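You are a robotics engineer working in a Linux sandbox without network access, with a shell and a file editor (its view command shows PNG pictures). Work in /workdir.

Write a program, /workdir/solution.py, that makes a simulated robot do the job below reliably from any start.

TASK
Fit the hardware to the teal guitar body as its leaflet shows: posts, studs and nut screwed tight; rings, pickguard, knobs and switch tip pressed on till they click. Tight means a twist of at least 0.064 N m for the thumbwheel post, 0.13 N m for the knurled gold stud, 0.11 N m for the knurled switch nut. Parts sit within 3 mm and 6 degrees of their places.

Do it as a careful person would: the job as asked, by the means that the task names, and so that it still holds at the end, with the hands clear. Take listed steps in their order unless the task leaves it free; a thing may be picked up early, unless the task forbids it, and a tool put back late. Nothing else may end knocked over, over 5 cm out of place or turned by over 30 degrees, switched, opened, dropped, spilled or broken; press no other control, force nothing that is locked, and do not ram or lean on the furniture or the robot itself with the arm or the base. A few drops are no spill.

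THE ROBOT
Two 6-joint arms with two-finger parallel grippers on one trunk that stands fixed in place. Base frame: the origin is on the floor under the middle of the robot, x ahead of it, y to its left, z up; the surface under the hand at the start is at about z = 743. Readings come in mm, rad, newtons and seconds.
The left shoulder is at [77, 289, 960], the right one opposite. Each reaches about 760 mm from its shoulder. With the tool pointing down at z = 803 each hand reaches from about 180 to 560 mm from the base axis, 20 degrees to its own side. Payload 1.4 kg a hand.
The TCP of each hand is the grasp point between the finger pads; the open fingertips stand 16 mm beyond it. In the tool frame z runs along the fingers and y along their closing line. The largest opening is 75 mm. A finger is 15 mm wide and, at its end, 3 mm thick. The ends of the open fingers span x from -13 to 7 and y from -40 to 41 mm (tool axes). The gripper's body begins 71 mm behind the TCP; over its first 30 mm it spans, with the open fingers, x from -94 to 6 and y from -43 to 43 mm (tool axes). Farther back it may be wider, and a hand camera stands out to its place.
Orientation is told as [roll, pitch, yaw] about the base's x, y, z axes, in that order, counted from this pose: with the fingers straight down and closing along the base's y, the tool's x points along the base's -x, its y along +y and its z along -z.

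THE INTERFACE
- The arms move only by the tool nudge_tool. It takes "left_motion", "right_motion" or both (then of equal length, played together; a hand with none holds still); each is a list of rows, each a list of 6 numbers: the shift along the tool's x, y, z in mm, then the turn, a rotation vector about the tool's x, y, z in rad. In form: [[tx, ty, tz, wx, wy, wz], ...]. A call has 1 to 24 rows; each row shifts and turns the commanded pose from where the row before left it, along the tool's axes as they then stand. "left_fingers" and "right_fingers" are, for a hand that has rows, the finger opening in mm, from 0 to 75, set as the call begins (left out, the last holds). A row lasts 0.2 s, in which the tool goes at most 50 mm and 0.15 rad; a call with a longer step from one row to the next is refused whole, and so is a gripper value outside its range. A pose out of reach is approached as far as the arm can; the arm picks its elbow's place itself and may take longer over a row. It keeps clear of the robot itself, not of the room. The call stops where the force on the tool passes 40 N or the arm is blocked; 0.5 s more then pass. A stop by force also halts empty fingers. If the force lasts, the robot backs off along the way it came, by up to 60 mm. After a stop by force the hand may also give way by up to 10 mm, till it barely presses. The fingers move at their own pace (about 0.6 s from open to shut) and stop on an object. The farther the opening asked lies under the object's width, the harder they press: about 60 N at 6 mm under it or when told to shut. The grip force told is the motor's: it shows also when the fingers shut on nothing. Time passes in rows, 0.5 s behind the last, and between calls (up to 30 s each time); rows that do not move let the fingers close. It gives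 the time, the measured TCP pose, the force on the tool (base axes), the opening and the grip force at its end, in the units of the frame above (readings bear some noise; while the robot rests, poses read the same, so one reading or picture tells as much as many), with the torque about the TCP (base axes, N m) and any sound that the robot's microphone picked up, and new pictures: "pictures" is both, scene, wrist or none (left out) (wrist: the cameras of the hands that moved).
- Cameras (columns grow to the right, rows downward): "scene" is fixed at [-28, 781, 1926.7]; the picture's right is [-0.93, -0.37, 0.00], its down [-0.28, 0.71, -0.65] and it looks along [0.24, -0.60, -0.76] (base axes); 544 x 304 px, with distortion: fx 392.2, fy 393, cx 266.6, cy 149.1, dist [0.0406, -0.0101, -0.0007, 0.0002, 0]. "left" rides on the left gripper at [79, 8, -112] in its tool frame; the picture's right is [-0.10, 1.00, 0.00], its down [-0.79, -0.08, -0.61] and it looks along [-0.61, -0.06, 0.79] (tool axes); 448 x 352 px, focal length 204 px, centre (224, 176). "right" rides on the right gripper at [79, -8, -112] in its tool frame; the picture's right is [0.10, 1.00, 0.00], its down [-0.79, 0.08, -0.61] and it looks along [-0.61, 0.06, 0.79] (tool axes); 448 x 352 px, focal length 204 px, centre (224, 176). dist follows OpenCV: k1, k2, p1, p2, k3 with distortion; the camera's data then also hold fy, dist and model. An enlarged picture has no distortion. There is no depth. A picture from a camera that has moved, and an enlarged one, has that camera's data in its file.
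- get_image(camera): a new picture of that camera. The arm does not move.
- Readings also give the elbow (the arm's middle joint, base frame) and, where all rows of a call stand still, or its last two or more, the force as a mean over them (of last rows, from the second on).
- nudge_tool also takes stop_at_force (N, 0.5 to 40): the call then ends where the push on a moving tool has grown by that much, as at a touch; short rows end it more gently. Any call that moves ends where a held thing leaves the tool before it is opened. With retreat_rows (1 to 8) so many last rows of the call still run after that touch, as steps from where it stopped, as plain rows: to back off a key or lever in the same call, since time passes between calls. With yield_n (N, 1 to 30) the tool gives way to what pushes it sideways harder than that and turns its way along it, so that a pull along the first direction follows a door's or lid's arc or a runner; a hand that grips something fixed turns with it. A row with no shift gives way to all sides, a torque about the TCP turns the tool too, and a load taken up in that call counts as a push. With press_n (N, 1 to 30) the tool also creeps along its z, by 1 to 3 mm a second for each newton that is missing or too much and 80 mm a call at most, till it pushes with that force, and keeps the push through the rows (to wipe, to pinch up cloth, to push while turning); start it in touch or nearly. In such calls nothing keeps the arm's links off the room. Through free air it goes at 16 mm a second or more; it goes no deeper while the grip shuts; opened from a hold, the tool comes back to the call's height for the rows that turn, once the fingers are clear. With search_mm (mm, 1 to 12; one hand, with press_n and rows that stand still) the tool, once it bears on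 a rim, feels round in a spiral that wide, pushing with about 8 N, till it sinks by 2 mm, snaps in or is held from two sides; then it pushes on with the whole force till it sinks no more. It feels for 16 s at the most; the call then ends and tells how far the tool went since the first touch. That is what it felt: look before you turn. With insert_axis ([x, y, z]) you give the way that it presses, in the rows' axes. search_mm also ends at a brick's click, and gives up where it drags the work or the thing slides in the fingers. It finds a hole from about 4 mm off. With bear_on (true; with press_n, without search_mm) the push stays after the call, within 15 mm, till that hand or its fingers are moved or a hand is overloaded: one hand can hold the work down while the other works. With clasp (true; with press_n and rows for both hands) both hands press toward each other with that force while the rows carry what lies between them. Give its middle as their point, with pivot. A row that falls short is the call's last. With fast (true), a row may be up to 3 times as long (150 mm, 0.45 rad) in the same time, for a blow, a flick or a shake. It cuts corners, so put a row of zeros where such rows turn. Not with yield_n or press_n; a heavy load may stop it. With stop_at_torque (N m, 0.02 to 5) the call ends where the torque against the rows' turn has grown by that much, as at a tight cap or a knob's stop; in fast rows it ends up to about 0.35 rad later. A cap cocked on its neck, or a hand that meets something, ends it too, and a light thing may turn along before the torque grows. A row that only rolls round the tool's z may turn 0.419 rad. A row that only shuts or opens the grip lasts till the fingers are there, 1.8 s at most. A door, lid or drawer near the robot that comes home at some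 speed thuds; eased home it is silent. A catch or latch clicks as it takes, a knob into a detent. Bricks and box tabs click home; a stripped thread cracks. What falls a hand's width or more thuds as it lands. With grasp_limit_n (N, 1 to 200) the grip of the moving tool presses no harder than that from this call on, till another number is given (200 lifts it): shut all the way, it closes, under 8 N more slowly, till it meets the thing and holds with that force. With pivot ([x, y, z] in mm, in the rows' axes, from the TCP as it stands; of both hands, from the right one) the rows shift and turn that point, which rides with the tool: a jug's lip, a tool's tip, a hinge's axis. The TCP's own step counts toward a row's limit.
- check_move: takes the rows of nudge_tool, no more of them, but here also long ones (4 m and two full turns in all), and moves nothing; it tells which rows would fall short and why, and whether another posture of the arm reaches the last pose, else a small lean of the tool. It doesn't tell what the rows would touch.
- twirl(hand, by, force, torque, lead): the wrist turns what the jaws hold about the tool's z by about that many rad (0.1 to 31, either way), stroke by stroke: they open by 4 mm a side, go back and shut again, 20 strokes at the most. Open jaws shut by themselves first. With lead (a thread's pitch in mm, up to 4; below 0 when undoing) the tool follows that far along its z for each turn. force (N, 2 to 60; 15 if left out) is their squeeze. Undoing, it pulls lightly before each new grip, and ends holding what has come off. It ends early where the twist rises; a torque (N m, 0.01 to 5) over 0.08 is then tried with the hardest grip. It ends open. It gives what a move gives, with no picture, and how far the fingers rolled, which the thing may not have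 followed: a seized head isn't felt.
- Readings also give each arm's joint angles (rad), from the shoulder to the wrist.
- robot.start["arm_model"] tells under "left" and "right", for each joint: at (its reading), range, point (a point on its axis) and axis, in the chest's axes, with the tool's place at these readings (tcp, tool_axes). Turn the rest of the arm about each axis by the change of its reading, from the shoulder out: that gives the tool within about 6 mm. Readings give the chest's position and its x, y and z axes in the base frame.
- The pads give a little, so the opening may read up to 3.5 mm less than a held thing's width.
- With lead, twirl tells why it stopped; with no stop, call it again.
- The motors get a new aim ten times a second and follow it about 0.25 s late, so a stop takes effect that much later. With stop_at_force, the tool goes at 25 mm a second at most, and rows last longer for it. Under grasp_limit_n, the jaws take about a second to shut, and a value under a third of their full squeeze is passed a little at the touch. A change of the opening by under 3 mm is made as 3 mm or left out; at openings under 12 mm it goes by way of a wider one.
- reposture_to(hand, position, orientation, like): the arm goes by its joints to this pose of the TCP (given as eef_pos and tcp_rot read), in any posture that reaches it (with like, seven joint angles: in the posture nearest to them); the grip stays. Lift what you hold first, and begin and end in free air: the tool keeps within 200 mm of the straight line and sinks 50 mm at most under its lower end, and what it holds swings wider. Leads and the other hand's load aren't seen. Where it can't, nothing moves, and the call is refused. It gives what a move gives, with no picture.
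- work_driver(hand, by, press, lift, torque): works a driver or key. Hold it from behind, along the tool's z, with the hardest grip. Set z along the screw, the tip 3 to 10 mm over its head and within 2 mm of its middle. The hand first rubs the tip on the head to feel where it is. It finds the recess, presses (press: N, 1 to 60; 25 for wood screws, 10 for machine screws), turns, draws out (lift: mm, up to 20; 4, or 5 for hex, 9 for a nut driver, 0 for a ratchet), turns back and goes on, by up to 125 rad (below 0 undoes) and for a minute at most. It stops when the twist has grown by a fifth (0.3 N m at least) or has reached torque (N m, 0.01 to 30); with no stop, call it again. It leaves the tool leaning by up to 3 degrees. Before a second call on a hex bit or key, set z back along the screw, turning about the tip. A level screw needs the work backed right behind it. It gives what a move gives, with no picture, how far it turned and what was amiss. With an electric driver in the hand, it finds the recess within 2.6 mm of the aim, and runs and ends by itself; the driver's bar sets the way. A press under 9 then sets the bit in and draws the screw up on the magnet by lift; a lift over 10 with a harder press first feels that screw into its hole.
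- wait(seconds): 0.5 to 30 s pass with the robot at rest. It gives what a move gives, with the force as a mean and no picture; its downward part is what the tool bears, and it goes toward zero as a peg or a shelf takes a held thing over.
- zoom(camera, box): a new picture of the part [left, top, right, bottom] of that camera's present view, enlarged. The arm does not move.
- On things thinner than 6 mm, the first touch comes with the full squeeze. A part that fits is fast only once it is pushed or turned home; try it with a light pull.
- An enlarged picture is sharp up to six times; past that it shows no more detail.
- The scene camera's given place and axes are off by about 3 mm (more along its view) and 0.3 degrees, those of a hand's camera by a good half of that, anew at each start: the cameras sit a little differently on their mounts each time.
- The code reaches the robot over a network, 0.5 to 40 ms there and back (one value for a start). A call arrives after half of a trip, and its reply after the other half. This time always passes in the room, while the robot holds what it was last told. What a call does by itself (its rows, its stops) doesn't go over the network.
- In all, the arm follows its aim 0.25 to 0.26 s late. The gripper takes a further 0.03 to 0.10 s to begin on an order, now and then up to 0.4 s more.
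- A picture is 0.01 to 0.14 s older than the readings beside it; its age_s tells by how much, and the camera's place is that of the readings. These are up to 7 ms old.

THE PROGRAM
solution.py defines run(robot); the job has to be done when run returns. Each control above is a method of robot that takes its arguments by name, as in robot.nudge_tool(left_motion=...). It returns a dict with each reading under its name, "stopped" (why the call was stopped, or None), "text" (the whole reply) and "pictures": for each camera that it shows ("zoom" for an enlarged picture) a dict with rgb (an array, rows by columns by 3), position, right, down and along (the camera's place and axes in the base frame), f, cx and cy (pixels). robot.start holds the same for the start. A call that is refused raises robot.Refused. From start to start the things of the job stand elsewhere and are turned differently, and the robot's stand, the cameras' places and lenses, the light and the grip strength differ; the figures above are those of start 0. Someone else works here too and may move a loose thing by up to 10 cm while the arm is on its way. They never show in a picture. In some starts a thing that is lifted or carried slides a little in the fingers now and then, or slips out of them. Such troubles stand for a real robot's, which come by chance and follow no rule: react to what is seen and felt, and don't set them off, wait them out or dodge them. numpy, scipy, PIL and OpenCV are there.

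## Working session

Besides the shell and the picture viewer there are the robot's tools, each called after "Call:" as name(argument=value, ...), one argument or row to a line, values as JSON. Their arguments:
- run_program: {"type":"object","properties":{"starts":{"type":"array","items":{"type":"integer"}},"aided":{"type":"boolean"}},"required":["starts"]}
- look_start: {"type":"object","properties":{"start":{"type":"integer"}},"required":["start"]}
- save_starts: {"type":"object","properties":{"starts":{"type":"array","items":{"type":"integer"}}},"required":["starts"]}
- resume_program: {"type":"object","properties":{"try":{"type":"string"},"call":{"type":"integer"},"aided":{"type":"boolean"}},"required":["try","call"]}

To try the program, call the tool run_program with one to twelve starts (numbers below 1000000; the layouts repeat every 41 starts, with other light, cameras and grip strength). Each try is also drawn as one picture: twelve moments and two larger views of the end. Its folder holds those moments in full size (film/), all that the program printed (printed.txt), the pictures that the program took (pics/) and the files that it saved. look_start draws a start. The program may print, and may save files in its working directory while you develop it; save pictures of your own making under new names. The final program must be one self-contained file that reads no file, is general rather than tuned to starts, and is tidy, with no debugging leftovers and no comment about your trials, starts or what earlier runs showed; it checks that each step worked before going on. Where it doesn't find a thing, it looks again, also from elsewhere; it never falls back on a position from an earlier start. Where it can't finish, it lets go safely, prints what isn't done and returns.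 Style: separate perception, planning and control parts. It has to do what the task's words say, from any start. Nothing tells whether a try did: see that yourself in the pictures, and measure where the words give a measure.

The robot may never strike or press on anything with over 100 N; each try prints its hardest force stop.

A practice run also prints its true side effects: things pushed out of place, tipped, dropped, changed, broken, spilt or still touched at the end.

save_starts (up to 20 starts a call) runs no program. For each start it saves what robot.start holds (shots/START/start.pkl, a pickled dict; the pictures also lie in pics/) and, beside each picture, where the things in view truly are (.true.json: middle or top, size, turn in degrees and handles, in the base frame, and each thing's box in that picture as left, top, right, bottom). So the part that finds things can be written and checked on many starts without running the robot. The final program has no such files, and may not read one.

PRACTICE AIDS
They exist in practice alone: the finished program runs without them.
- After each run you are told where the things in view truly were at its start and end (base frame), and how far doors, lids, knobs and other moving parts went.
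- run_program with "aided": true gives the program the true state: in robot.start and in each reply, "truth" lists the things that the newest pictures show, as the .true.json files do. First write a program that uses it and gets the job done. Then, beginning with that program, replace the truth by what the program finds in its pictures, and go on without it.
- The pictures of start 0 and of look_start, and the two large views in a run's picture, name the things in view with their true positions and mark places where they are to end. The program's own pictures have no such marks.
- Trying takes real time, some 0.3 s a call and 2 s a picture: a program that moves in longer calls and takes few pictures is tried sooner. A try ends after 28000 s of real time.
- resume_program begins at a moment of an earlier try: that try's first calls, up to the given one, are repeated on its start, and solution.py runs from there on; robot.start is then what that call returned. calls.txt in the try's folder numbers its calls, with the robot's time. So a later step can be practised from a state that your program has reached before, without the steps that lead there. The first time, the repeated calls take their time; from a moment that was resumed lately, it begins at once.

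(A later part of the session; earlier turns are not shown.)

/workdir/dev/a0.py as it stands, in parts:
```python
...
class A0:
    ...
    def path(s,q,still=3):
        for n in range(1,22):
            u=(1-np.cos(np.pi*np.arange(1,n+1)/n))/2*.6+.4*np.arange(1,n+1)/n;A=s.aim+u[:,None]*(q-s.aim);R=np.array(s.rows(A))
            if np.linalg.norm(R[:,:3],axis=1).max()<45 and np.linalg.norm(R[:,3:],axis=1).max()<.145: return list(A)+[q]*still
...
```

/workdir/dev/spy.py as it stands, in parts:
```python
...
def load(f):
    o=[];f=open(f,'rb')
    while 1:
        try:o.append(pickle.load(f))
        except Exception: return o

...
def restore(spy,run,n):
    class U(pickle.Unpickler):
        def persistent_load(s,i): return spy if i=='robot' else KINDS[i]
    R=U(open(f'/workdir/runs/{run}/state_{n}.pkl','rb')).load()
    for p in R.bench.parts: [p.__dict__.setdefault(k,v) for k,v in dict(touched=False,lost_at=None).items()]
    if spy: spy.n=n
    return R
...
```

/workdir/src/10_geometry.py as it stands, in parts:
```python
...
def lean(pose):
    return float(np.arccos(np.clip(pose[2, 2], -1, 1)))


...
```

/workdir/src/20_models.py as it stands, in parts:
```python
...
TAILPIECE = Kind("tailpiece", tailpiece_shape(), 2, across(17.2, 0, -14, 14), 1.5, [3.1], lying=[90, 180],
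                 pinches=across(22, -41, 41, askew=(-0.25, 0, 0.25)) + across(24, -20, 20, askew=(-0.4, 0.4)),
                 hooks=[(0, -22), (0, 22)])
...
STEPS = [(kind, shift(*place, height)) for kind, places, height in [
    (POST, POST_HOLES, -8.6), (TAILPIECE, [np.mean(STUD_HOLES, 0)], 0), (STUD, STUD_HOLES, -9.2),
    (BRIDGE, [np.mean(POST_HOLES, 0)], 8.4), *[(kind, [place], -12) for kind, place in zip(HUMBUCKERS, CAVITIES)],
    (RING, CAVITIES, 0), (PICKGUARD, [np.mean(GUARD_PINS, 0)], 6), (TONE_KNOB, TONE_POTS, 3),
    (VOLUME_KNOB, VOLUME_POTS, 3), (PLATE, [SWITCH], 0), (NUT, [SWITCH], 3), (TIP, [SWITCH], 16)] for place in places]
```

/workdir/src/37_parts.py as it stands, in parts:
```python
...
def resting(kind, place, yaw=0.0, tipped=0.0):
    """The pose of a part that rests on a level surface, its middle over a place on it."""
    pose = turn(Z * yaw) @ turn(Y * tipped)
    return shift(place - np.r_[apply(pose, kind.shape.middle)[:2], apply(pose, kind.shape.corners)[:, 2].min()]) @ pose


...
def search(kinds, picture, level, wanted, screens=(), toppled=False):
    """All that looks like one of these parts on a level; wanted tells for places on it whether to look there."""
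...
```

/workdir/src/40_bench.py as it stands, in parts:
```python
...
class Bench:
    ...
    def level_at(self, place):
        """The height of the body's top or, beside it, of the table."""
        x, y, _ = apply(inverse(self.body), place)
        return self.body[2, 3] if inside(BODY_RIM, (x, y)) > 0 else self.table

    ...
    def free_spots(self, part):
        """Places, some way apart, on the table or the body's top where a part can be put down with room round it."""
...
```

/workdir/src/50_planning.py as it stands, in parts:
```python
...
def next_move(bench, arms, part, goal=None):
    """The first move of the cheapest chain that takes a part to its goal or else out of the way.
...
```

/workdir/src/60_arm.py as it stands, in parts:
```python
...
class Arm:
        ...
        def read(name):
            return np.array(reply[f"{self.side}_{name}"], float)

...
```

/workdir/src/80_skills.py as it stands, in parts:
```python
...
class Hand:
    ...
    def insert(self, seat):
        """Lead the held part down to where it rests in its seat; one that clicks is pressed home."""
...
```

```bash
cd /workdir && sed -n '/^\[156/,/^\[247/p' runs/049_start127/notes.txt | grep -E "attitude|part sup|grip sup|assigned|closed|take " | cut -c1-190; python - <<'EOF'
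import sys; sys.path.insert(0,'/workdir/dev')
from spy import *
last=None
for n,name,kw,dt,r in load('runs/049_start127/calls.pkl'):
    for t in r.get('truth') or []:
        if 'tailpiece' in t['name']:
            v=(t['centre'],t.get('tilt'),t.get('yaw'),t['foot_top_z'])
            if v!=last and (n<250 or n>320): print(n,v)
            last=v
print([(p['tag'],p['n']) for p in load('runs/049_start127/pics.pkl') if 156<p['n']<250])
EOF
cat src/45_closeup.py
```

```text
[168 190s]   attitude [(0.0, 0.13, -158), (0.0, 0.14, -116), (1.6, 0.25, -70), (3.1, 0.16, -115)]
[168 190s]   part sup 0.25 hue 0.72 merit 0.24 moved [ -5.49   5.55 -23.94] lean 1.61 z 793.03
[179 192s]   assigned tailpiece 0.74 [478.89  71.45 749.39] 0.04
[182 197s]   attitude [(0.1, 0.76, 89), (0.0, 0.71, 61), (1.6, 0.41, -29), (3.0, 0.83, 89)]
[182 197s]   part sup 0.83 hue 0.72 merit 0.79 moved [-3.32 -0.21 -2.08] lean 2.98 z 754.23
[185 204s]   attitude [(3.0, 0.79, 85), (3.0, 0.79, 85), (1.5, 0.43, -30), (0.0, 0.65, 47)]
[185 204s]   part sup 0.79 hue 0.72 merit 0.75 moved [-0.8  -0.28 -0.78] lean 2.96 z 753.42
[189 209s]   attitude [(3.0, 0.81, 73), (3.0, 0.72, 47), (1.7, 0.41, -25), (0.0, 0.64, 28)]
[189 209s]   part sup 0.81 hue 0.72 merit 0.78 moved [ 0.2  -0.62  0.18] lean 2.97 z 753.61
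[204 220s]   assigned tailpiece 0.86 [472.43  77.94 744.58] 0.25
[207 248s]   attitude [(0.3, 0.7, 70), (0.0, 0.62, 43), (1.6, 0.51, 5), (3.1, 0.75, 70)]
[207 248s]   part sup 0.75 hue 0.72 merit 0.72 moved [-2.38 -0.24  0.38] lean 3.05 z 751.94
[210 255s]   attitude [(3.1, 0.78, 77), (3.1, 0.78, 78), (1.5, 0.45, -25), (0.0, 0.75, 86)]
[210 255s]   part sup 0.78 hue 0.72 merit 0.75 moved [-0.33  0.17  1.04] lean 3.13 z 753.0
[214 261s]   attitude [(3.1, 0.8, 75), (3.1, 0.81, 77), (1.5, 0.45, -23), (0.0, 0.74, 75)]
[214 261s]   part sup 0.81 hue 0.72 merit 0.77 moved [-0.56 -0.26 -0.3 ] lean 3.13 z 752.71
[229 272s]   assigned tailpiece 0.78 [461.98  78.16 750.1 ] 0.03
[232 302s]   attitude [(0.1, 0.77, 89), (0.0, 0.76, 83), (1.6, 0.44, -26), (3.1, 0.8, 79)]
[232 302s]   part sup 0.76 hue 1.0 merit 0.76 moved [-1.22 -0.59  2.17] lean 0.01 z 745.27
[237 308s]   part sup 0.73 hue 1.0 merit 0.73 moved [-0.11 -0.77  0.67] lean 0.0 z 745.94
[237 308s]  take 18.5 [ 0.87 -0.37  2.31] [-3.1  1.1  0.6]
[240 310s]   part sup 0.7 hue 1.0 merit 0.7 moved [-1.08  0.5  -0.4 ] lean 0.01 z 745.53
[240 310s]  take 0 [-1.52  0.69 -0.26] [-0.6  1.2  1.7]
[241 311s]  closed 17.0 8.74 23.2 [0.11 0.36 1.51]
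[243 313s]   grip sup 0.7 change [ 0.44  0.24  0.15  0.2  -0.36  0.29] y [14.7   0.48  7.  ]
[246 317s]   grip sup 0.7 change [-0.36 -0.26 -0.3  -0.14  0.27 -0.23] y [14.59  0.15  7.37]
1 ([558.0, 189.0, 747.0], 0, 101.0, [740.0, 754.0])
154 ([559.0, 188.0, 765.0], 0, 101.0, [758.0, 772.0])
156 ([475.0, 79.0, 749.0], 169, -88.0, [740.0, 758.0])
191 ([469.0, 86.0, 747.0], 180, -87.0, [740.0, 754.0])
216 ([460.0, 85.0, 747.0], 180, -82.0, [740.0, 754.0])
241 ([460.0, 84.0, 747.0], 180, -82.0, [740.0, 754.0])
242 ([460.0, 84.0, 762.0], 180, -82.0, [754.0, 769.0])
244 ([419.0, -25.0, 797.0], 179, -90.0, [789.0, 804.0])
245 ([418.0, -25.0, 795.0], 179, -90.0, [788.0, 803.0])
248 ([420.0, -25.0, 792.0], 180, -90.0, [785.0, 799.0])
[('part', 168), ('again', 179), ('part', 182), ('part', 185), ('part', 189), ('drag', 192), ('again', 204), ('part', 207), ('part', 210), ('part', 214), ('drag', 217), ('again', 229), ('part', 232), ('part', 237), ('part', 240), ('grip', 243), ('grip', 246), ('body', 247), ('grip', 249)]
# =====================================================================================================
# PERCEPTION 5: close looks with a hand's camera
# =====================================================================================================

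def right_way_round(pose, before, picture):
    """The pose of a ring on edge whose top is the face with the screw heads or, if no face shows, the same as before."""
    slant = unit(apply(inverse(pose), picture.eye) - RING.shape.middle)[2]
    correct = pose[:3, 2] @ before[:3, 2] > 0
    if abs(slant) > 0.15:
        lines = [(x, y + along, 8 * (slant > 0)) for x in (-18, 18) for y in (-40, 40) for along in np.linspace(-2.5, 2.5, 11)]
        shades = np.log(sample(picture.smooth, picture.project(apply(pose, lines)))[:, 0] + 8.0).reshape(4, -1)
        say('  screws', slant, np.ptp(shades, axis=1))  #D
        correct = (np.median(np.ptp(shades, axis=1)) > 0.11) == (slant > 0)
    return pose if correct else pose @ turn_about(RING.shape.middle, Y * np.pi)


def find_again(bench, part, picture, reach):
    """The best fit of a part that may be reach (mm) from where it is thought to be."""
    kind, far, screens = part.kind, reach > 6, bench.around(part, part.middle)
    guesses = variations(kind, part.pose, (0.06,) * far)
    find = locate(kind, guesses, picture, Palette(picture), reach, (4, 0.05) if far else (1.5, 0.03), screens)
    if find.merit < 0.7 and not far:
        unmoved = locate(kind, guesses, picture, Palette(picture), 0, (1.5, 0.03), screens)
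        find = max(find, unmoved, key=lambda each: each.merit)
    if far and not part.fast:
        find = best_attitude(find, picture, bench.level_at(find.middle), screens)
    if far and kind is RING and lean(find.pose) > 1.3:
        find.pose = right_way_round(find.pose, part.pose, picture)
    return find


def adopt(part, find, least):
    """Give a part the pose of a find: spun as it was where that cannot be seen, and upright unless it clearly leans."""
    kind, pose = part.kind, find.pose
    say('  part', 'sup', find.support, 'hue', find.hue, 'merit', find.merit, 'moved', find.middle - part.middle, 'lean', lean(find.pose), 'z', find.pose[2, 3])  #D
    if max(find.merit, 0.78 * find.form) < least:
        raise Lost(f"the {kind.name} is not where it was")
    if lean(pose) * kind.shape.radius < 1.0:
        pose = turn_about(find.middle, swing(pose[:3, 2], Z)) @ pose
    spin = heading(inverse(pose) @ part.pose)
    part.pose = pose @ turn(Z * (spin - wrap(spin, 2 * np.pi / kind.folds) if kind.folds else spin))


def sight_part(arm, bench, part, reach, least):
    picture = arm.picture_of(part.corners, reach + 8)
    find = find_again(bench, part, picture, reach)
    keep('part', picture, kind=part.kind.name, pose=find.pose, guess=part.pose, tool=arm.tool, reach=reach)  #D
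    adopt(part, find, least)


def sight_grip(arm, loose=0.5, screens=()):
    """Measure how the held part sits in the fingers, where it may have slid or turned; return the picture."""
    kind = arm.held.kind
    if arm.empty:
        raise Lost(f"the {kind.name} has slipped out of the fingers")
    picture, tool = arm.picture_of(apply(arm.tool @ arm.grip, kind.shape.corners), 7), arm.tool
    axes = np.kron(np.eye(2), tool[:3, :3])
    prior = axes @ np.diag((loose * np.array([1, 0.6, 1, 0.015, 0.05, 0.015])) ** -2) @ axes.T
    per_mm = picture.f / 145
    reaches = [round(reach * per_mm) for reach in (3, 1.6, 0.9) if reach < 2 * loose] + [4, 3]
    sighting = fit(kind.shape, tool @ arm.grip, [picture], screens, prior, reaches)
    if sighting.support < 0.75:
        pairs = [pair for pair in product(np.arange(-4, 5) * 0.12, repeat=2) if 0 in pair or sighting.support < 0.5]
        guesses = [tool @ turn_about(PAD, Y * droop) @ turn_about(PAD, arm.grip[:3, 2] * spin) @ arm.grip for droop, spin in pairs]
        slid = locate(kind, guesses, picture, Palette(picture), 9, prior * (loose / 4) ** 2, screens, 3)
        slid = fit(kind.shape, slid.pose, [picture], screens, prior, reaches)
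        say('  slid?', sighting.support, slid.support)  #D
        if slid.support > sighting.support + 0.08:
            sighting = slid
    say('  grip', 'sup', sighting.support, 'change', six(inverse(arm.grip) @ inverse(tool) @ sighting.pose), 'y', apply(inverse(tool) @ sighting.pose, kind.shape.middle))  #D
    keep('grip', picture, kind=kind.name, pose=sighting.pose, guess=tool @ arm.grip, tool=tool)  #D
    if sighting.support < 0.25:
        raise Trouble(f"it is not clear how the {kind.name} sits in the fingers")
    arm.grip, arm.held.pose = inverse(tool) @ sighting.pose, sighting.pose
    return picture


def sight_body(arm, bench, place, loose, close=(), screens=()):
    """Measure the body's pose round a place on it."""
    picture = arm.picture_of(apply(bench.body, [place]), 75)
    guess = bench.body
    if loose > 2:
        guess = EdgeField(picture, 150 / picture.f).slide(bench.guitar, guess, screens, 3 * loose)[1]
    level = turn_about(apply(guess, place), swing(guess[:3, 2], Z)) @ guess
    sighting = fit(bench.guitar, guess, [picture], screens, (loose, (0.006, 0.006, 0.02)), (9, 5, 3), level, place)
    if close:
        sighting = fit(bench.guitar, sighting.pose, [picture, *close], screens, (loose, (0.006, 0.006, 0.02)), (3,), level, place)
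    say('  body', 'sup', sighting.support, 'moved', apply(sighting.pose, place) - apply(bench.body, place), np.degrees(rotvec(sighting.pose @ inverse(level))))  #D
    keep('body', picture, pose=sighting.pose, guess=guess, tool=arm.tool)  #D
    if sighting.support < 0.35:
        raise Trouble("the body is not where it was")
    bench.move_body(sighting.pose)


def sight_seated(arm, bench, part, seat, loose):
    """Look at a part that was let go in its seat; it is on the seat's axis unless the picture clearly tells otherwise."""
    kind = part.kind
    picture = arm.picture_of(part.corners, 5 * loose + 8)
    sight_body(arm, bench, origin(seat), loose, [picture], part.solids)
    home = bench.body @ seat
    highest = np.clip((inverse(home) @ part.pose)[2, 3], kind.rest, kind.entries[0] - 3) + 4
    guesses = [home @ shift(Z * height) for height in np.arange(0, highest, 1.5)]
    find = locate(kind, guesses, picture, Palette(picture), 0, ((0.5, 0.5, 1.5), 0.02), bench.around(part, part.middle), 2)
    say('  seated', find.support, six(inverse(bench.body @ seat) @ find.pose))  #D
    if find.support < 0.6 and not part.fast:
        astray = find_again(bench, part, picture, 5 * loose)
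        find = astray if astray.support > find.support + 0.2 else find
    keep('seated', picture, kind=kind.name, pose=find.pose, guess=part.pose, tool=arm.tool, home=bench.body @ seat)  #D
    adopt(part, find, 0.3 if part.fast else 0.4)
```

```bash
cd /workdir && cat src/37_parts.py; sed -n '175,330p' src/80_skills.py
```

```text
# =====================================================================================================
# PERCEPTION 3: finding the parts
# =====================================================================================================

# For each colour, its range in redness, blueness and brightness (logarithms, against the table's green).
COLOUR_RANGES = np.array([
    [(-0.08, 0.08), (-0.14, 0.09), (-1.5, 0.6)], [(0.20, 0.37), (-0.17, 0.07), (-0.3, 2)],
    [(0.33, 0.53), (-2.0, -0.42), (-1.3, 2)], [(0.54, 2.0), (-2.0, -0.35), (-1.3, 2)],
    [(0.15, 0.34), (0.04, 0.30), (-4, -0.45)], [(0.15, 0.33), (0.05, 0.30), (-0.1, 2)],
    [(-3, -0.12), (0.10, 2), (-2, 2)]], np.float32)
COLOUR_BLUR = np.array([0.05, 0.08, 0.25], np.float32)


class Palette:
    """Tells colours apart in one picture, whose cast and exposure it takes from the green table."""

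    def __init__(self, picture):
        shades = self.shades(picture.pyramid[2].reshape(-1, 3))
        green = (np.abs(shades[:, :2] + [0.2, 0.24]) < [0.11, 0.15]).all(1)
        usual = np.array([-0.18, -0.23, np.log(125)], np.float32)
        self.green = np.median(shades[green], axis=0) if green.mean() > 0.06 else usual

    @staticmethod
    def shades(rgb):
        return np.concatenate([chroma(rgb), np.log(np.float32(rgb[..., 1:2]) + 8)], -1)

    def __call__(self, rgb):
        """How well each pixel goes with each colour, from 0 to 1."""
        shades = (self.shades(rgb) - self.green)[..., None, :]
        beyond = (shades - np.clip(shades, COLOUR_RANGES[..., 0], COLOUR_RANGES[..., 1])) / COLOUR_BLUR
        likeness = np.exp(-(beyond ** 2).sum(-1))
        likeness[..., CREAM] = np.maximum(likeness[..., CREAM], 0.8 * (rgb[..., :2].min(-1) > 235))
        return likeness


class Find:
    """A part as seen in a picture; form tells how well its edges agree, merit how well both edges and colours do."""

    def __init__(self, kind, sighting, picture, palette, screens=()):
        self.kind, self.pose, self.support = kind, sighting.pose, sighting.support
        self.middle = apply(self.pose, kind.shape.middle)
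        spots, colours = kind.shape.patches_from(self.pose, picture.eye, [*screens, *picture.hand])
        shown = picture.shows(spots)
        share = sighting.seen / max(kind.shape.outline_from(self.pose, picture.eye)[2].sum(), 1)
        self.hue = 0.72
        if shown.sum() > 2:
            likeness = palette(sample(picture.smooth, picture.project(spots[shown])))
            self.hue = likeness[np.arange(len(likeness)), colours[shown]].mean()
        self.evidence, outline = sighting.evidence(picture.eye)
        self.form = min(self.support, 0.55 + self.evidence / outline, 0.3 + 1.3 * sighting.weakest) * min(0.5 + share / 1.6, 1)
        if kind in HUMBUCKERS and lean(self.pose) > 1.1 and self.hue < 0.45:    # only its gold foot tells its ends apart
            self.form, self.evidence = self.form / 2, self.evidence - outline / 2
        self.merit = self.form * (0.55 + 0.45 * min(self.hue / 0.8, 1))


def resting(kind, place, yaw=0.0, tipped=0.0):
    """The pose of a part that rests on a level surface, its middle over a place on it."""
    pose = turn(Z * yaw) @ turn(Y * tipped)
    return shift(place - np.r_[apply(pose, kind.shape.middle)[:2], apply(pose, kind.shape.corners)[:, 2].min()]) @ pose


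def locate(kind, guesses, picture, palette, reach, loose, screens=(), tries=1):
    """The best fit of a part from guesses that may be off by reach (mm) across the view."""
    shape = kind.shape
    middle = apply(guesses[0], shape.middle)
    if picture.depth(middle) < 40:
        return Find(kind, Sighting(guesses[0]), picture, palette)
    grain = 0.35 + shape.radius / 55
    coarse, fine = (picture.toward(middle, shape.radius + reach + 4, per_px) for per_px in (grain, grain / 2))
    field, colours = EdgeField(coarse, 1), palette(coarse.rgb)
    slid = sorted((field.slide(shape, guess, screens, reach, colours) for guess in guesses), key=lambda s: -s[0])
    finds = []
    for _, guess in slid[:tries]:
        sighting = fit(shape, guess, [fine], screens, loose, (6, 3, 2))
        if picture.f / picture.depth(middle) > 2.5 / grain:
            sharp = fit(shape, sighting.pose, [picture], screens, loose, (4, 3), anchor=guess)
            sighting.pose = sharp.pose
        finds.append(Find(kind, sighting, picture, palette, screens))
    return max(finds, key=lambda find: find.merit)


def variations(kind, pose, yaws=(), leans=()):
    """A pose, and others turned about the vertical or leaning all ways."""
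    middle = apply(pose, kind.shape.middle)
    turns = [Z * yaw * sign for yaw in yaws for sign in (-1, 1) if kind.folds or lean(pose) > 0.2]
    turns += [np.r_[way, 0] for angle in leans for way in circle(angle, sides=8)]
    return [pose] + [turn_about(middle, vector) @ pose for vector in turns]


def clearly_better(find, other):
    return find.evidence > other.evidence + 0.12 * abs(other.evidence) + 2


def at_rest(find, picture, level, screens, tipped):
    """The best fit, in the direction of a find, of the same part resting on a level, tipped by an angle."""
    kind = find.kind
    rise = apply(resting(kind, 0 * Z, 0, tipped), kind.shape.middle)[2]
    place = picture.on_level(picture.project(find.middle), level + rise) - Z * rise
    count = 2 if kind.folds and tipped else 20 if 0 < tipped < 3 else 1
    yaws = np.arctan2(-find.pose[0, 1], find.pose[1, 1]) + np.arange(count) * 2 * np.pi / count
    guesses = [resting(kind, place, yaw, tipped) for yaw in yaws]
    return locate(kind, guesses, picture, Palette(picture), 10, (3, 0.1 if tipped else (0.015, 0.015, 0.1)), screens, 2)


def best_attitude(find, picture, level, screens):
    """A part is taken to rest on the level, and much as it was found, unless the picture clearly tells otherwise."""
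    angles = sorted([0, *find.kind.lying], key=lambda tipped: abs(tipped - lean(find.pose)))
    usual, *others = [at_rest(find, picture, level, screens, tipped) for tipped in angles]
    say('  attitude', [(round(lean(r.pose), 1), round(r.support, 2), round(max(r.evidence, -999))) for r in (find, usual, *others)])  #D
    for rival in (max(others, key=lambda each: each.evidence, default=usual), find):
        usual = rival if clearly_better(rival, usual) else usual
    return usual


def stencil(kind, pose, per_px):
    """A part's shadow from above as a filter that answers 1 to its colour within and none around."""
    size = 2 * int((kind.shape.radius + 8) / per_px) + 1
    mask = np.zeros((size, size), np.uint8)
    for solid in kind.shape.solids:
        corners = apply(pose, solid.corners)[:, :2] * [1, -1] / per_px + size // 2
        cv2.fillConvexPoly(mask, cv2.convexHull(np.int32(corners.round())), 1)
    if kind.shape.bore and lean(pose) < 0.1:
        cv2.circle(mask, (size // 2,) * 2, int(kind.shape.bore / per_px), 0, -1)
    rim = cv2.dilate(mask, None, iterations=3) - cv2.dilate(mask, None)
    return np.float32(mask / mask.sum() - 0.7 * rim / rim.sum())


def likely_places(kind, view, paint, allowed, level, tipped):
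    """Poses at which the view from above has a patch of paint with a part's outline; the rims of vast patches come last."""
    per_px = (view.eye[2] - level) / view.f
    steps = 1 if not (kind.folds or tipped) else 12 if not kind.folds else 32
    yaws = (np.arange(steps) * 2 * np.pi / steps)[:steps // (kind.folds or 1)]
    scores = np.array([cv2.filter2D(paint, -1, stencil(kind, resting(kind, 0 * Z, yaw, tipped), per_px)) for yaw in yaws])
    best, poses = np.float32(scores.max(0) * allowed), []
    rise = apply(resting(kind, 0 * Z, 0, tipped), kind.shape.middle)[2] * 1.2
    ways = (0, np.pi) if kind.folds and 0 < tipped < 3 else (0,)
    _, labels, patches, _ = cv2.connectedComponentsWithStats(np.uint8(paint > 0.85))
    vast = (patches[labels, cv2.CC_STAT_AREA] * per_px ** 2 > 9000) & (labels > 0)
    best = np.where(vast, (best - 0.27) / 2.5, best - 0.27)
    for _ in range(8):
        _, score, _, (column, row) = cv2.minMaxLoc(best)
        if score <= 0:
            break
        place = view.on_level([column + 0.5, row + 0.5], level + rise) - Z * rise
        poses += [resting(kind, place, yaws[scores[:, row, column].argmax()] + way, tipped) for way in ways]
        cv2.circle(best, (column, row), int(0.75 * kind.shape.radius / per_px + 3), 0, -1)
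    return poses


def search_on(host, kind, picture):
    """The best fit of a part that stands on another one, from which only its edges may tell it."""
    guess = resting(kind, np.r_[host.middle[:2], host.corners[:, 2].max()])
    view = picture.from_above(origin(guess), host.kind.shape.radius + kind.shape.radius, 0.6)
    pose = EdgeField(view, 1).slide(kind.shape, guess, (), host.kind.shape.radius)[1]
    return locate(kind, [pose], picture, Palette(picture), 3, ((6, 6, 0.3), 0.015))


def search_tumbled(kind, picture, place, screens):
    """The best fits of an oblong part that may lean any way on something within a hand's width of a place."""
    shape, palette = kind.shape, Palette(picture)
    coarse, finer = (picture.toward(place, 75 + shape.radius, per_px) for per_px in (2.2, 1.1))
    field, colours = EdgeField(coarse, 1), palette(coarse.rgb)
    fits = []
    for angle in np.arange(0.22, 1.6, 0.22):
        turns = product(circle(angle, sides=round(26 * np.sin(angle))), np.arange(18) * np.pi / 18)
        poses = [shift(place) @ turn(np.r_[way, 0]) @ turn(Z * yaw) @ shift(-shape.middle) for way, yaw in turns]
        slid = sorted((field.slide(shape, pose, (), 75, colours) for pose in poses), key=lambda s: -s[0])
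        fits += [fit(shape, pose, [finer], screens, (15, 0.2), (5, 3, 2)) for _, pose in slid[:8]]
    finds = sorted((Find(kind, each, finer, palette, screens) for each in fits), key=lambda find: -find.merit)
    return [locate(kind, [find.pose], picture, palette, 2, (8, 0.1), screens) for find in finds[:10]]


def search(kinds, picture, level, wanted, screens=(), toppled=False):
    """All that looks like one of these parts on a level; wanted tells for places on it whether to look there."""
    palette = Palette(picture)
    corners = picture.on_level([(0, 0), (1, 0), (0, 1), (1, 1)] * picture.size, level)
    corners = np.clip(corners, [100, -900, level], [950, 900, level])
    view = picture.from_above((corners.min(0) + corners.max(0)) / 2, np.ptp(corners, axis=0)[:2] / 2 + 10, 2.0)
    colours = palette(view.rgb)
    allowed = view.filled & wanted(view.on_level(np.dstack(np.meshgrid(*map(np.arange, view.size))), level))
    strange = (1 - colours[..., [GREEN, TEAL]].max(-1)) * view.without(screens)
    finds = []
    for kind in kinds:
        paint = np.float32(np.maximum(colours[..., kind.colours].max(-1), 0.8 * toppled * strange) * view.filled)
        for tipped in [0, *kind.lying] if toppled else [0]:
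            for pose in likely_places(kind, view, paint, allowed, level, tipped):
                guesses = variations(kind, pose, (0.06, 0.12, 0.2) if kind.folds else (0.25, 0.5, np.pi / 2, np.pi),
                                     (0.3, 0.6) if toppled and not tipped else ())
                if kind is PICKGUARD:
                    guesses += [shift(unit(picture.eye - origin(pose)) * 15) @ guess for guess in guesses]
                finds.append(locate(kind, guesses, picture, palette, 5 + kind.shape.radius / 6,
                                    ((6, 6, 2), 0.2 if toppled else (0.015, 0.015, 0.2)), screens, 1 + toppled))
    return [find for find in finds if find.merit > 0.42]
        """The part's pose in its seat's frame."""
        return inverse(self.bench.body @ seat) @ (self.part.pose if self.arm.held is None else self.arm.tool @ self.arm.grip)

    def look(self, seat, loose=1.0):
        """Measure the part's offset from its seat."""
        arm, bench, part = self.arm, self.bench, self.part
        if arm.held is None:
            sight_seated(arm, bench, part, seat, loose)
        else:
            picture = sight_grip(arm, min(loose / 2, 1), bench.around(part, origin(arm.tool)))
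            sight_body(arm, bench, origin(seat), loose, [picture], part.solids)
        say(' at', six(self.offset(seat)), 'F', arm.force, 'open', arm.opening)  #D
        return self.offset(seat)

    def over(self, seat, height):
        """The tool's pose with the held part so high over its seat."""
        return self.bench.body @ seat @ shift(Z * height) @ inverse(self.arm.grip)

    def bring(self, seat):
        """Carry the part over its seat; return the seat, turned as suits the hand."""
        body = self.bench.body
        seat = inverse(body) @ handiest(self.arm, body @ seat, self.bench.relief(self.part), fitting=True)
        self.robot.travel(self.arm, within_reach(self.arm, self.over(seat, self.kind.entries[0]), 12))
        self.look(seat, 4)
        return seat

    def aim(self, seat, level, height=2.6):
        """Hold the part so high over a level that the shoulder alone would lower it onto its seat's axis there."""
        arm, kind = self.arm, self.kind
        tolerance = 0.35 if kind in HUMBUCKERS else 1.5 if level > 20 else 0.5
        drift = self.fall() / -self.fall()[2]
        weights = np.diag([1 / tolerance, 1 / tolerance, 1.4 / height, 40, 40, 0.8 * kind.shape.radius / tolerance if kind.folds else 4])
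        weights[:2, 2] = drift[:2] / tolerance
        for _ in range(3):
            pose = shift(-drift * height) @ self.over(seat, level)
            if length(weights @ arm.miss(pose, origin(arm.grip))) < 1.25:
                break
            arm.settle(pose, origin(arm.grip), weights, 6)
            if self.is_past(seat, level):
                break

    def rub(self, seat, level, force):
        """Lead the held part round in a spiral while it bears lightly on a level, for it to drop in."""
        arm, shares = self.arm, np.linspace(0, 1, 23)[1:]
        radii = RUB_RADIUS * np.interp(shares, (0, 0.8, 1), (0.2, 1, 0.1))
        spiral = [shift(apply(turn(Z * 2 * np.pi * RUB_TURNS * share), X * radius)) for share, radius in zip(shares, radii)]
        path = arm.through(spiral @ self.over(seat, min(level, self.offset(seat)[2, 3]) - 2.5))
        arm.follow(path + give(arm.base, arm.angles, origin(arm.tool @ arm.grip), force), free=False)

    def is_past(self, seat, level):
        """Whether the held part has got by a level over its seat."""
        place = origin(self.look(seat))
        way = level - self.kind.rest
        return place[2] < level - min(4 if self.kind.clicks else 1.8, way / 2) and length(place[:2]) < (5 if way > 3 else 1.5)

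    def enter(self, seat, level):
        """Lower the held part past a level over its seat at which it meets the body."""
        arm = self.arm
        for _ in range(5):
            arm.glide(self.over(seat, level + 3.5), 5)
            self.look(seat)
            self.aim(seat, level)
            self.lower(arm.tool[2, 3] - self.over(seat, level - 7)[2, 3])
            for rubs in range(3):
                if rubs:
                    self.rub(seat, level, self.kind.friction + 2.5 * (rubs - 1))
                if self.is_past(seat, level):
                    return
                say(' MISSED')  #D
            arm.relax(2)
            self.lift(6)
        raise Trouble(f"the {self.kind.name} does not go in")

    def press(self, seat, force):
        """Push the held part down and ease off again; tell how high over its seat it is then."""
        arm = self.arm
        with suppress(Stopped):
            arm.push(self.over(seat, self.offset(seat)[2, 3]), origin(arm.grip), force)
        say(' pressed', force, arm.force, arm.sounds, six(inverse(self.bench.body @ seat) @ arm.tool @ arm.grip))  #D
        arm.relax(4)
        return self.look(seat)[2, 3]

    def insert(self, seat):
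        """Lead the held part down to where it rests in its seat; one that clicks is pressed home."""
        arm, kind = self.arm, self.kind
        arm.sounds.clear()
        for level in kind.entries:
            self.enter(seat, level)
        arm.glide(self.over(seat, kind.rest), 4, free=False)
        self.look(seat)
        for force in (4, 7, 10):
            if self.press(seat, force) < kind.rest + 2.5:
                break
        if self.offset(seat)[2, 3] > kind.caught and not arm.clicked:
            raise Trouble(f"the {kind.name} sticks on its way down")
        for force in PRESSES:
            if kind.clicks and not arm.clicked:
                self.press(seat, force)
        if kind.clicks and not arm.clicked:
            raise Trouble(f"the {kind.name} does not click")

    # ---- screwing

    def stroke(self, sweep, start, end, sink=0.0, pace=0.14, **options):
        """Turn the hand about the part's axis, from one yaw to another."""
        shares = np.linspace(0, 1, int(abs(end - start) / pace) + 2)[1:]
        self.arm.follow(self.arm.through([sweep.pose(start + share * (end - start), -share * sink) for share in shares]), **options)

    def holds_against(self, sweep, torque):
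        """Twist the gripped part a little farther; tell whether it stands the torque."""
        for yaw in sweep.yaw - np.arange(1, 11) * 0.025:
            self.stroke(sweep, yaw, yaw, rest=0, free=False)
            say('  twist', (self.arm.aim - self.arm.motors)[5] * 1e3, sweep.yaw, self.arm.moment, self.arm.force)  #D
            if self.arm.moment[2] > torque:
                return True
        return False

    def take_hold(self, sweep):
        """Shut the fingers on the part at the beginning of a sweep, unless they would catch something else."""
        arm = self.arm
        if arm.settle(sweep.pose(sweep.first), PAD, SWEEP_WEIGHTS, 5) > 2:
            return False
        if self.shut(sweep.width - 2.5, sweep.width + 1.5):
            return True
        arm.play([arm.aim], sweep.opening)
        return False

    def turn_once(self, sweep):
        """Turn the gripped part through a sweep; tell whether it stood the torque from the start."""
        torque = self.kind.torque + WRIST_DRAG
        try:
            self.stroke(sweep, sweep.first, sweep.last, 0.8, rest=0, free=False, stop_at_torque=torque)
        except Stopped:
            say('  stopped', sweep.yaw, sweep.first, sweep.last)  #D
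            return sweep.first - sweep.yaw < 0.35 and self.holds_against(sweep, torque)
        return False

    def reach_round(self, seat, sweep):
        """Lower the open fingers round a part in its thread, at the beginning of a sweep."""
        arm = self.arm
        self.robot.travel(arm, sweep.pose(sweep.first, 22), sweep.opening + 10)
        sweep.rise = max(sweep.rise, 0.7 * self.look(seat, 4)[2, 3])
        for height in (9, 0.5):
            arm.glide(sweep.pose(sweep.first, height), 6, opening=sweep.opening)
            arm.settle(sweep.pose(sweep.first, height), PAD, SWEEP_WEIGHTS, 5)
            self.look(seat)

    def take_bearings(self, seat):
        """Between strokes, undo the drift that many rows add up to, and look at the part."""
        self.arm.synchronise()
        self.look(seat)

    def swing_back(self, sweep):
        self.stroke(sweep, sweep.yaw, sweep.first, pace=0.28, opening=sweep.opening, fingers_first=True, fast=True)

    def slacken(self, seat, sweep):
```

```bash
cd /workdir && python - <<'EOF'
import glob,re
rows=[]
for f in sorted(glob.glob('runs/0[34]*/notes.txt')):
    cur=None;L=open(f).read().splitlines()
    for i,l in enumerate(L):
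        m=re.search(r'\] (plan|drag) ([a-z ]+?) (n |[-0-9i])',l)
        if m: cur=m.group(2)
        if '=====' in l: cur=l.split(maxsplit=4)[-1]
        if 'attitude' in l and cur=='tailpiece':
            try: A=eval(l.split('attitude')[1])
            except Exception: continue
            if len(A)!=4 or len(A[0])!=3: continue
            up=[a for a in A if a[0]<0.6];dn=[a for a in A if a[0]>2.5]
            if up and dn and max(a[1] for a in A)>0.5:
                u=max(up,key=lambda a:a[1]);d=max(dn,key=lambda a:a[1])
                rows.append((round(u[1]-d[1],2),u[2]-d[2],u,d,f.split('/')[1],l.split()[0],L[i+1].split('lean')[-1]))
rows.sort()
print(len(rows))
for r in rows[:60]: print(*r)
EOF
```

```text
208
-0.17 -45 (0.0, 0.64, 28) (3.0, 0.81, 73) 049_start127 [189  2.97 z 753.61
-0.16 -40 (0.0, 0.41, -18) (3.0, 0.57, 22) 034_start0 [458  1.36 z 750.37
-0.15 -30 (0.0, 0.31, -44) (3.0, 0.46, -14) 034_start0 [463  1.43 z 749.23
-0.14 -38 (0.0, 0.65, 47) (3.0, 0.79, 85) 049_start127 [185  2.96 z 753.42
-0.07 -2 (0.0, 0.74, 75) (3.1, 0.81, 77) 049_start127 [214  3.13 z 752.71
-0.07 0 (0.1, 0.76, 89) (3.0, 0.83, 89) 049_start127 [182  2.98 z 754.23
-0.05 0 (0.3, 0.7, 70) (3.1, 0.75, 70) 049_start127 [207  3.05 z 751.94
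-0.04 -10 (0.0, 0.56, 25) (3.0, 0.6, 35) 036_start12 [173  3.04 z 750.58
-0.04 -6 (0.0, 0.61, 49) (3.1, 0.65, 55) 048_start168 [162  0.02 z 792.88
-0.03 9 (0.0, 0.75, 86) (3.1, 0.78, 77) 049_start127 [210  3.13 z 753.0
-0.03 10 (0.1, 0.77, 89) (3.1, 0.8, 79) 049_start127 [232  0.01 z 745.27
0.01 28 (0.0, 0.82, 109) (3.1, 0.81, 81) 044_start208 [402  0.0 z 739.51
0.01 28 (0.0, 0.84, 114) (3.1, 0.83, 86) 039_start44 [380  0.0 z 739.88
0.01 29 (0.0, 0.83, 112) (3.1, 0.82, 83) 034_start3 [146  0.01 z 739.4
0.02 3 (0.0, 0.9, 83) (3.1, 0.88, 80) 038_start13 [634  0.01 z 785.45
0.03 39 (0.0, 0.89, 136) (3.1, 0.86, 97) 037_start5 [916  0.01 z 741.23
0.05 40 (0.0, 0.86, 126) (3.1, 0.81, 86) 034_start3 [131  0.02 z 739.56
0.05 46 (0.1, 0.89, 139) (3.0, 0.84, 93) 040_start52 [336  0.04 z 786.97
0.06 34 (0.0, 0.81, 105) (3.1, 0.75, 71) 037_start23 [364  0.01 z 743.49
0.06 35 (0.0, 0.87, 125) (3.1, 0.81, 90) 044_start208 [383  0.01 z 739.27
0.06 39 (0.0, 0.84, 116) (3.1, 0.78, 77) 039_start64 [390  0.02 z 743.56
0.06 40 (0.0, 0.89, 134) (3.0, 0.83, 94) 037_start5 [894  0.01 z 739.51
0.06 41 (0.0, 0.82, 108) (3.1, 0.76, 67) 035_start3 [465  0.02 z 739.48
0.07 36 (0.0, 0.87, 122) (3.1, 0.8, 86) 039_start44 [358  0.0 z 739.4
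0.07 37 (0.0, 0.87, 126) (3.0, 0.8, 89) 044_start210 [341  0.01 z 740.54
0.07 37 (0.0, 0.88, 125) (3.1, 0.81, 88) 035_start3 [440  0.01 z 738.76
0.07 38 (0.0, 0.85, 120) (3.1, 0.78, 82) 044_start210 [364  0.01 z 739.59
0.07 46 (0.0, 0.82, 109) (3.1, 0.75, 63) 039_start44 [387  0.02 z 740.54
0.08 27 (0.0, 0.89, 101) (3.1, 0.81, 74) 034_start0 [331  0.01 z 786.27
0.08 41 (0.0, 0.85, 117) (3.1, 0.77, 76) 037_start22 [377  0.03 z 738.25
0.08 47 (0.0, 0.84, 116) (3.1, 0.76, 69) 041_start33 [449  0.02 z 738.87
0.08 54 (0.0, 0.84, 124) (3.1, 0.76, 70) 037_start5 [920  0.01 z 740.39
0.09 46 (0.1, 0.86, 114) (3.1, 0.77, 68) 036_start7 [199  0.06 z 739.73
0.09 48 (0.0, 0.82, 116) (3.1, 0.73, 68) 037_start12 [150  0.02 z 739.96
0.09 48 (0.0, 0.88, 127) (3.1, 0.79, 79) 039_start60 [405  0.01 z 737.79
0.09 49 (0.0, 0.83, 112) (3.1, 0.74, 63) 039_start44 [391  0.01 z 739.84
0.09 51 (0.0, 0.83, 112) (3.1, 0.74, 61) 044_start219 [400  0.01 z 744.09
0.09 52 (0.0, 0.83, 113) (3.1, 0.74, 61) 039_start55 [338  0.01 z 744.09
0.09 59 (0.0, 0.83, 122) (3.1, 0.74, 63) 044_start210 [367  0.01 z 740.12
0.1 40 (0.1, 0.86, 112) (3.0, 0.76, 72) 036_start7 [239  0.06 z 739.85
0.1 44 (0.0, 0.86, 117) (3.1, 0.76, 73) 040_start49 [213  0.01 z 738.26
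0.1 57 (0.0, 0.82, 112) (3.0, 0.72, 55) 035_start3 [469  0.01 z 739.22
0.1 58 (0.0, 0.87, 129) (3.1, 0.77, 71) 041_start37 [379  0.02 z 738.72
0.1 63 (0.0, 0.75, 110) (3.0, 0.65, 47) 037_start5 [939  0.04 z 739.95
0.1 63 (0.0, 0.87, 128) (3.1, 0.77, 65) 041_start35 [395  0.01 z 743.15
0.1 64 (0.0, 0.87, 128) (3.1, 0.77, 64) 037_start28 [357  0.01 z 738.5
0.1 65 (0.0, 0.83, 126) (3.1, 0.73, 61) 035_start12 [398  0.01 z 739.4
0.11 48 (0.0, 0.88, 119) (3.1, 0.77, 71) 034_start0 [133  0.0 z 737.98
0.11 51 (0.0, 0.77, 95) (3.1, 0.66, 44) 035_start14 [336  0.01 z 744.08
0.11 53 (0.1, 0.84, 125) (3.1, 0.73, 72) 035_start19 [357  0.01 z 737.12
0.11 56 (0.0, 0.84, 122) (3.0, 0.73, 66) 037_start28 [361  0.01 z 738.23
0.11 56 (0.0, 0.86, 115) (3.1, 0.75, 59) 035_start19 [402  0.01 z 739.61
0.11 57 (0.0, 0.81, 114) (3.1, 0.7, 57) 039_start44 [383  0.01 z 739.36
0.11 63 (0.0, 0.84, 124) (3.1, 0.73, 61) 039_start54 [360  0.01 z 739.54
0.11 65 (0.0, 0.86, 125) (3.0, 0.75, 60) 044_start240 [398  0.01 z 743.81
0.11 67 (0.0, 0.88, 130) (3.0, 0.77, 63) 044_start206 [374  0.0 z 737.44
0.12 30 (0.0, 0.83, 79) (3.1, 0.71, 49) 037_start12 [147  0.01 z 741.08
0.12 33 (0.0, 0.88, 101) (3.0, 0.76, 68) 037_start13 [673  0.01 z 785.45
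0.12 52 (0.1, 0.84, 112) (3.1, 0.72, 60) 039_start60 [363  0.03 z 739.64
0.12 53 (0.0, 0.84, 120) (3.1, 0.72, 67) 035_start2 [355  0.02 z 737.07
```

```bash
cd /workdir && grep "total inf" runs/049_start127/notes.txt | cut -c1-230; grep -n "def free_spots" -A32 src/40_bench.py; sed -n '/^\[150/,/CHECKPOINT/p' runs/048_start168/notes.txt | grep -E "TROUBLE|plan|attitude|part sup|closed|assigned" | cut -c1-200; python - <<'EOF'
import sys; sys.path.insert(0,'/workdir/dev')
from spy import *
for run,lo,hi in (('048_start168',140,200),('038_start13',600,640),('036_start12',150,420)):
    last=None;print(run)
    for n,name,kw,dt,r in load(f'runs/{run}/calls.pkl'):
        for t in r.get('truth') or []:
            if 'tailpiece' in t['name']:
                v=(round(t.get('tilt')/25),)
                if v!=last and lo<n<hi: print('  ',n,t['centre'],t.get('tilt'),t['foot_top_z']);last=v
EOF
cat src/70_survey.py | sed -n '95,190p'
```

```text
[182 197s] plan tailpiece n 79 total inf pick 1.52 put inf left w 17.2 tilt 0.0 3.14 side -0.16 0.0 lean 2.98 0.0 from [475.53  72.34 754.23] to 0 [418.88 -33.35 785.23] mins [1.37 3.66]
[182 197s] plan tailpiece n 80 total inf pick 1.52 put inf left w 17.2 tilt 0.0 -1.85 side -0.16 0.0 lean 2.98 1.29 from [475.53  72.34 754.23] to 0 [486.   352.56 793.94] mins [1.37 3.66]
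[207 248s] plan tailpiece n 79 total inf pick inf put inf left w 17.2 tilt -0.0 3.14 side 0.09 0.0 lean 3.05 0.0 from [470.01  78.3  751.94] to 0 [418.88 -33.35 785.23] mins [0.85 2.82]
[207 248s] plan tailpiece n 80 total inf pick inf put inf left w 17.2 tilt -0.0 -1.85 side 0.09 0.0 lean 3.05 1.29 from [470.01  78.3  751.94] to 0 [486.   352.56 793.94] mins [0.85 2.82]
256:    def free_spots(self, part):
257-        """Places, some way apart, on the table or the body's top where a part can be put down with room round it."""
258-        heights = self.relief(part).widened(0)
259-        top = self.body_top() & ~footprint(laid_on(self.body, oblong(330, 96, x=5)))
260-        table = shrunk(grown(shrunk(self.green, 4), 34), 30)    # with the places that parts hid
261-        flat = (table & (heights < self.table + 0.5)) | (shrunk(top, 4) & (heights < self.body[2, 3] + 0.5))
262-        room = cv2.distanceTransform(np.uint8(flat), cv2.DIST_L2, 5) * CELL - part.kind.shape.radius
263-        room = np.where((GRID[..., 0] < 620) & (np.abs(GRID[..., 1]) < 620), np.minimum(room, 30), 0)
264-        spots = []
265-        while room.max() > 6:
266-            cell = np.unravel_index(room.argmax(), room.shape)
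267-            spots.append(np.r_[GRID[cell], heights[cell]])
268-            cv2.circle(room, (int(cell[1]), int(cell[0])), int(55 / CELL), 0, -1)
269-        return spots
[152 164s] TROUBLE the left arm: stopped in row 12 (left hand): the held thing left the tool; the commanded pose is now the measured one [('fit_part', 117), ('set_in', 93), ('bring', 221), ('travel', 
[162 181s]   attitude [(0.1, 0.33, -61), (0.0, 0.61, 49), (1.4, 0.36, -38), (3.1, 0.65, 55)]
[162 181s]   part sup 0.61 hue 0.89 merit 0.61 moved [ 31.01  42.4  -15.33] lean 0.02 z 792.88
[162 181s] plan tailpiece n 1 total 0.97 pick 0.29 put 0.68 left w 17.2 tilt 0.19 0.17 side -0.02 0.0 lean 0.02 0.0 from [477.42  31.75 792.88] to 0 [418.67 -33.74 784.39] mins [0.29 0.82]
[167 192s]   attitude [(0.0, 0.83, 110), (0.0, 0.84, 112), (1.7, 0.28, -42), (3.1, 0.67, 45)]
[167 192s]   part sup 0.84 hue 1.0 merit 0.84 moved [ 3.32  1.75 -7.57] lean 0.01 z 785.3
[167 192s] plan tailpiece n 1 total 1.1 pick 0.42 put 0.68 left w 17.2 tilt 0.17 0.17 side -0.0 0.0 lean 0.0 0.0 from [480.65  33.63 785.3 ] to 0 [418.67 -33.74 784.39] mins [0.28 0.77]
[169 195s]   part sup 0.87 hue 0.98 merit 0.87 moved [-0.01 -0.72  0.22] lean 0.01 z 785.52
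[176 200s]   part sup 0.85 hue 0.94 merit 0.85 moved [-0.09 -0.08 -1.03] lean 0.01 z 784.49
[182 204s]   part sup 0.86 hue 0.95 merit 0.86 moved [-0.69 -0.06 -0.52] lean 0.01 z 783.97
[184 205s]   part sup 0.85 hue 0.94 merit 0.85 moved [0.58 0.02 0.17] lean 0.01 z 784.15
[185 206s]  closed 17.2 8.74 23.2 [ 1.33 -0.45  1.23]
[219 227s]   part sup 0.84 hue 0.99 merit 0.84 moved [-0.2   0.03  0.34] lean 0.01 z 784.63
048_start168
   141 [558.0, 189.0, 747.0] 0 [740.0, 754.0]
038_start13
   601 [369.0, 24.0, 792.0] 0 [785.0, 799.0]
036_start12
   151 [437.0, 479.0, 747.0] 0 [740.0, 754.0]
            keep('survey', pictures[-1], G=bench.body, side=arm.side)  #D
        return pictures

    def look_over(self):
        pictures = self.overview()
        self.robot.bench.take_stock(pictures)
        self.robot.bench.chart(pictures)

    def face(self, place, distance, roll=0.0):
        """Bring the nearer camera to where it has a place well in view; return its arm."""
        arm = nearest_of(self.robot.arms, place)
        self.robot.travel(arm, facing(arm, place, distance, roll, self.robot.bench.relief()), 75)
        return arm

    def look_at_body(self):
        bench = self.robot.bench
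        picture = self.face(apply(bench.body, -30 * X), 330).picture()
        sighting = match_body(bench.body, picture, 40)
        if sighting.support < 0.45:
            sighting = find_body(picture)
        say('body again', sighting.support, six(inverse(bench.body) @ sighting.pose))  #D
        if sighting.support > 0.45:
            bench.move_body(upright(sighting.pose))

    def confirms(self, part, roll, least):
        """Whether a closer look shows a part where it is thought to be."""
        with suppress(Trouble):
            sight_part(self.face(part.middle, 230, roll), self.robot.bench, part, 18, least)
            return True
        self.robot.bench.doubts.append((part.kind, part.middle))
        return False

    def check_on(self, part):
        """See whether a part is still where it was; if it is not, look for it."""
        if part.pose is None or not self.confirms(part, 0, 0.55):
            del part.misses[-1:]
            self.look_for(part)

    def has_found(self, part, roll):
        """Straight edges can mimic an oblong part that is tipped over, so that one counts only if it is seen twice."""
        if part.pose is not None and part.kind.folds and lean(part.pose) > 0.5 and not self.confirms(part, roll, 0.45):
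            part.pose = None
        return part.pose is not None

    def look_for(self, part):
        """Find a part again: first round the place where it was, from several sides, then all over the bench."""
        bench, pictures = self.robot.bench, []
        views = () if part.pose is None else ((330, 0, 0.7), (400, 1.3, 0.65), (400, -1.3, 0.6))
        part.lose()
        for distance, roll, least in views:
            with suppress(Trouble):
                pictures.append(self.face(np.r_[part.lost_at[:2], bench.table], distance, roll).panorama())
                keep('again', pictures[-1], G=bench.body)  #D
                bench.take_stock(pictures, least, on_body=True, fallen=part if part.touched else None)
            if self.has_found(part, 0 if roll else 0.8):
                return
        pictures += self.overview(bench.relief())
        for each in bench.parts:
            if each.seat is None and not each.fast:
                each.lose()
        bench.take_stock(pictures, on_body=True)
        bench.chart(pictures)
        if not self.has_found(part, 0):
            raise Trouble(f"the {part.kind.name} is nowhere to be seen")
```

```bash
cd /workdir && cat > dev/d154.py <<'EOF'
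import sys; sys.path.insert(0,'/workdir/dev')
from spy import *
from multiprocessing import Pool
F=restore(None,'049_start127',139);b=F.bench;arms=F.robot.arms
t=next(p for p in b.parts if p.kind is TAILPIECE)
lib.say=lambda *a:None
def job(a):
    place,yaw=a
    t.pose=resting(TAILPIECE,np.array([*place[:2],b.level_at(np.array([*place[:2],0.]))]),yaw,place[2])
    m=next_move(b,arms,t,b.body@STEPS[2][1])
    return '  none   ' if m is None else '%4.0f/%.1f '%(m.cost,lean(m.target))
print(np.round([s for s in b.free_spots(t)]).tolist())
P=[(460,80,np.pi),(560,183,np.pi),(486,352,np.pi),(480,-20,np.pi),(460,80,np.pi/2),(486,352,np.pi/2)]
Ys=np.arange(6)*np.pi/6
with Pool(os.cpu_count()) as p: R=p.map(job,[(q,y) for q in P for y in Ys],1)
for i,q in enumerate(P): print(np.round(q,1),*R[6*i:6*i+6])
EOF
nproc; time timeout 170 python dev/d154.py
```

```text
2
[[486.0, 390.0, 740.0], [536.0, 412.0, 740.0], [558.0, 208.0, 740.0], [562.0, 460.0, 740.0], [580.0, 380.0, 740.0], [592.0, 506.0, 740.0], [604.0, 238.0, 740.0], [606.0, 428.0, 740.0], [616.0, 336.0, 740.0], [618.0, 184.0, 740.0], [284.0, 138.0, 740.0], [556.0, 154.0, 740.0], [538.0, 510.0, 740.0]]
[460.   80.    3.1]   32/1.3    34/1.3    39/1.3    none      none      39/1.3 
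[560.  183.    3.1]   29/1.3    29/1.3    29/1.3    30/1.3    30/1.3    34/1.3 
[486.  352.    3.1]   30/1.3    32/1.3    32/1.3    31/1.3    29/1.3    30/1.3 
[480.  -20.    3.1]   28/1.3    29/1.3    29/1.3    32/1.3    29/1.3    33/1.3 
[460.   80.    1.6]   36/0.8    37/0.8    none      none      none      40/0.8 
[486.  352.    1.6]   36/0.8    36/0.8    36/0.8    36/0.8    36/0.8    36/0.8 
real	0m51.694s
user	1m37.186s
sys	0m0.280s
```

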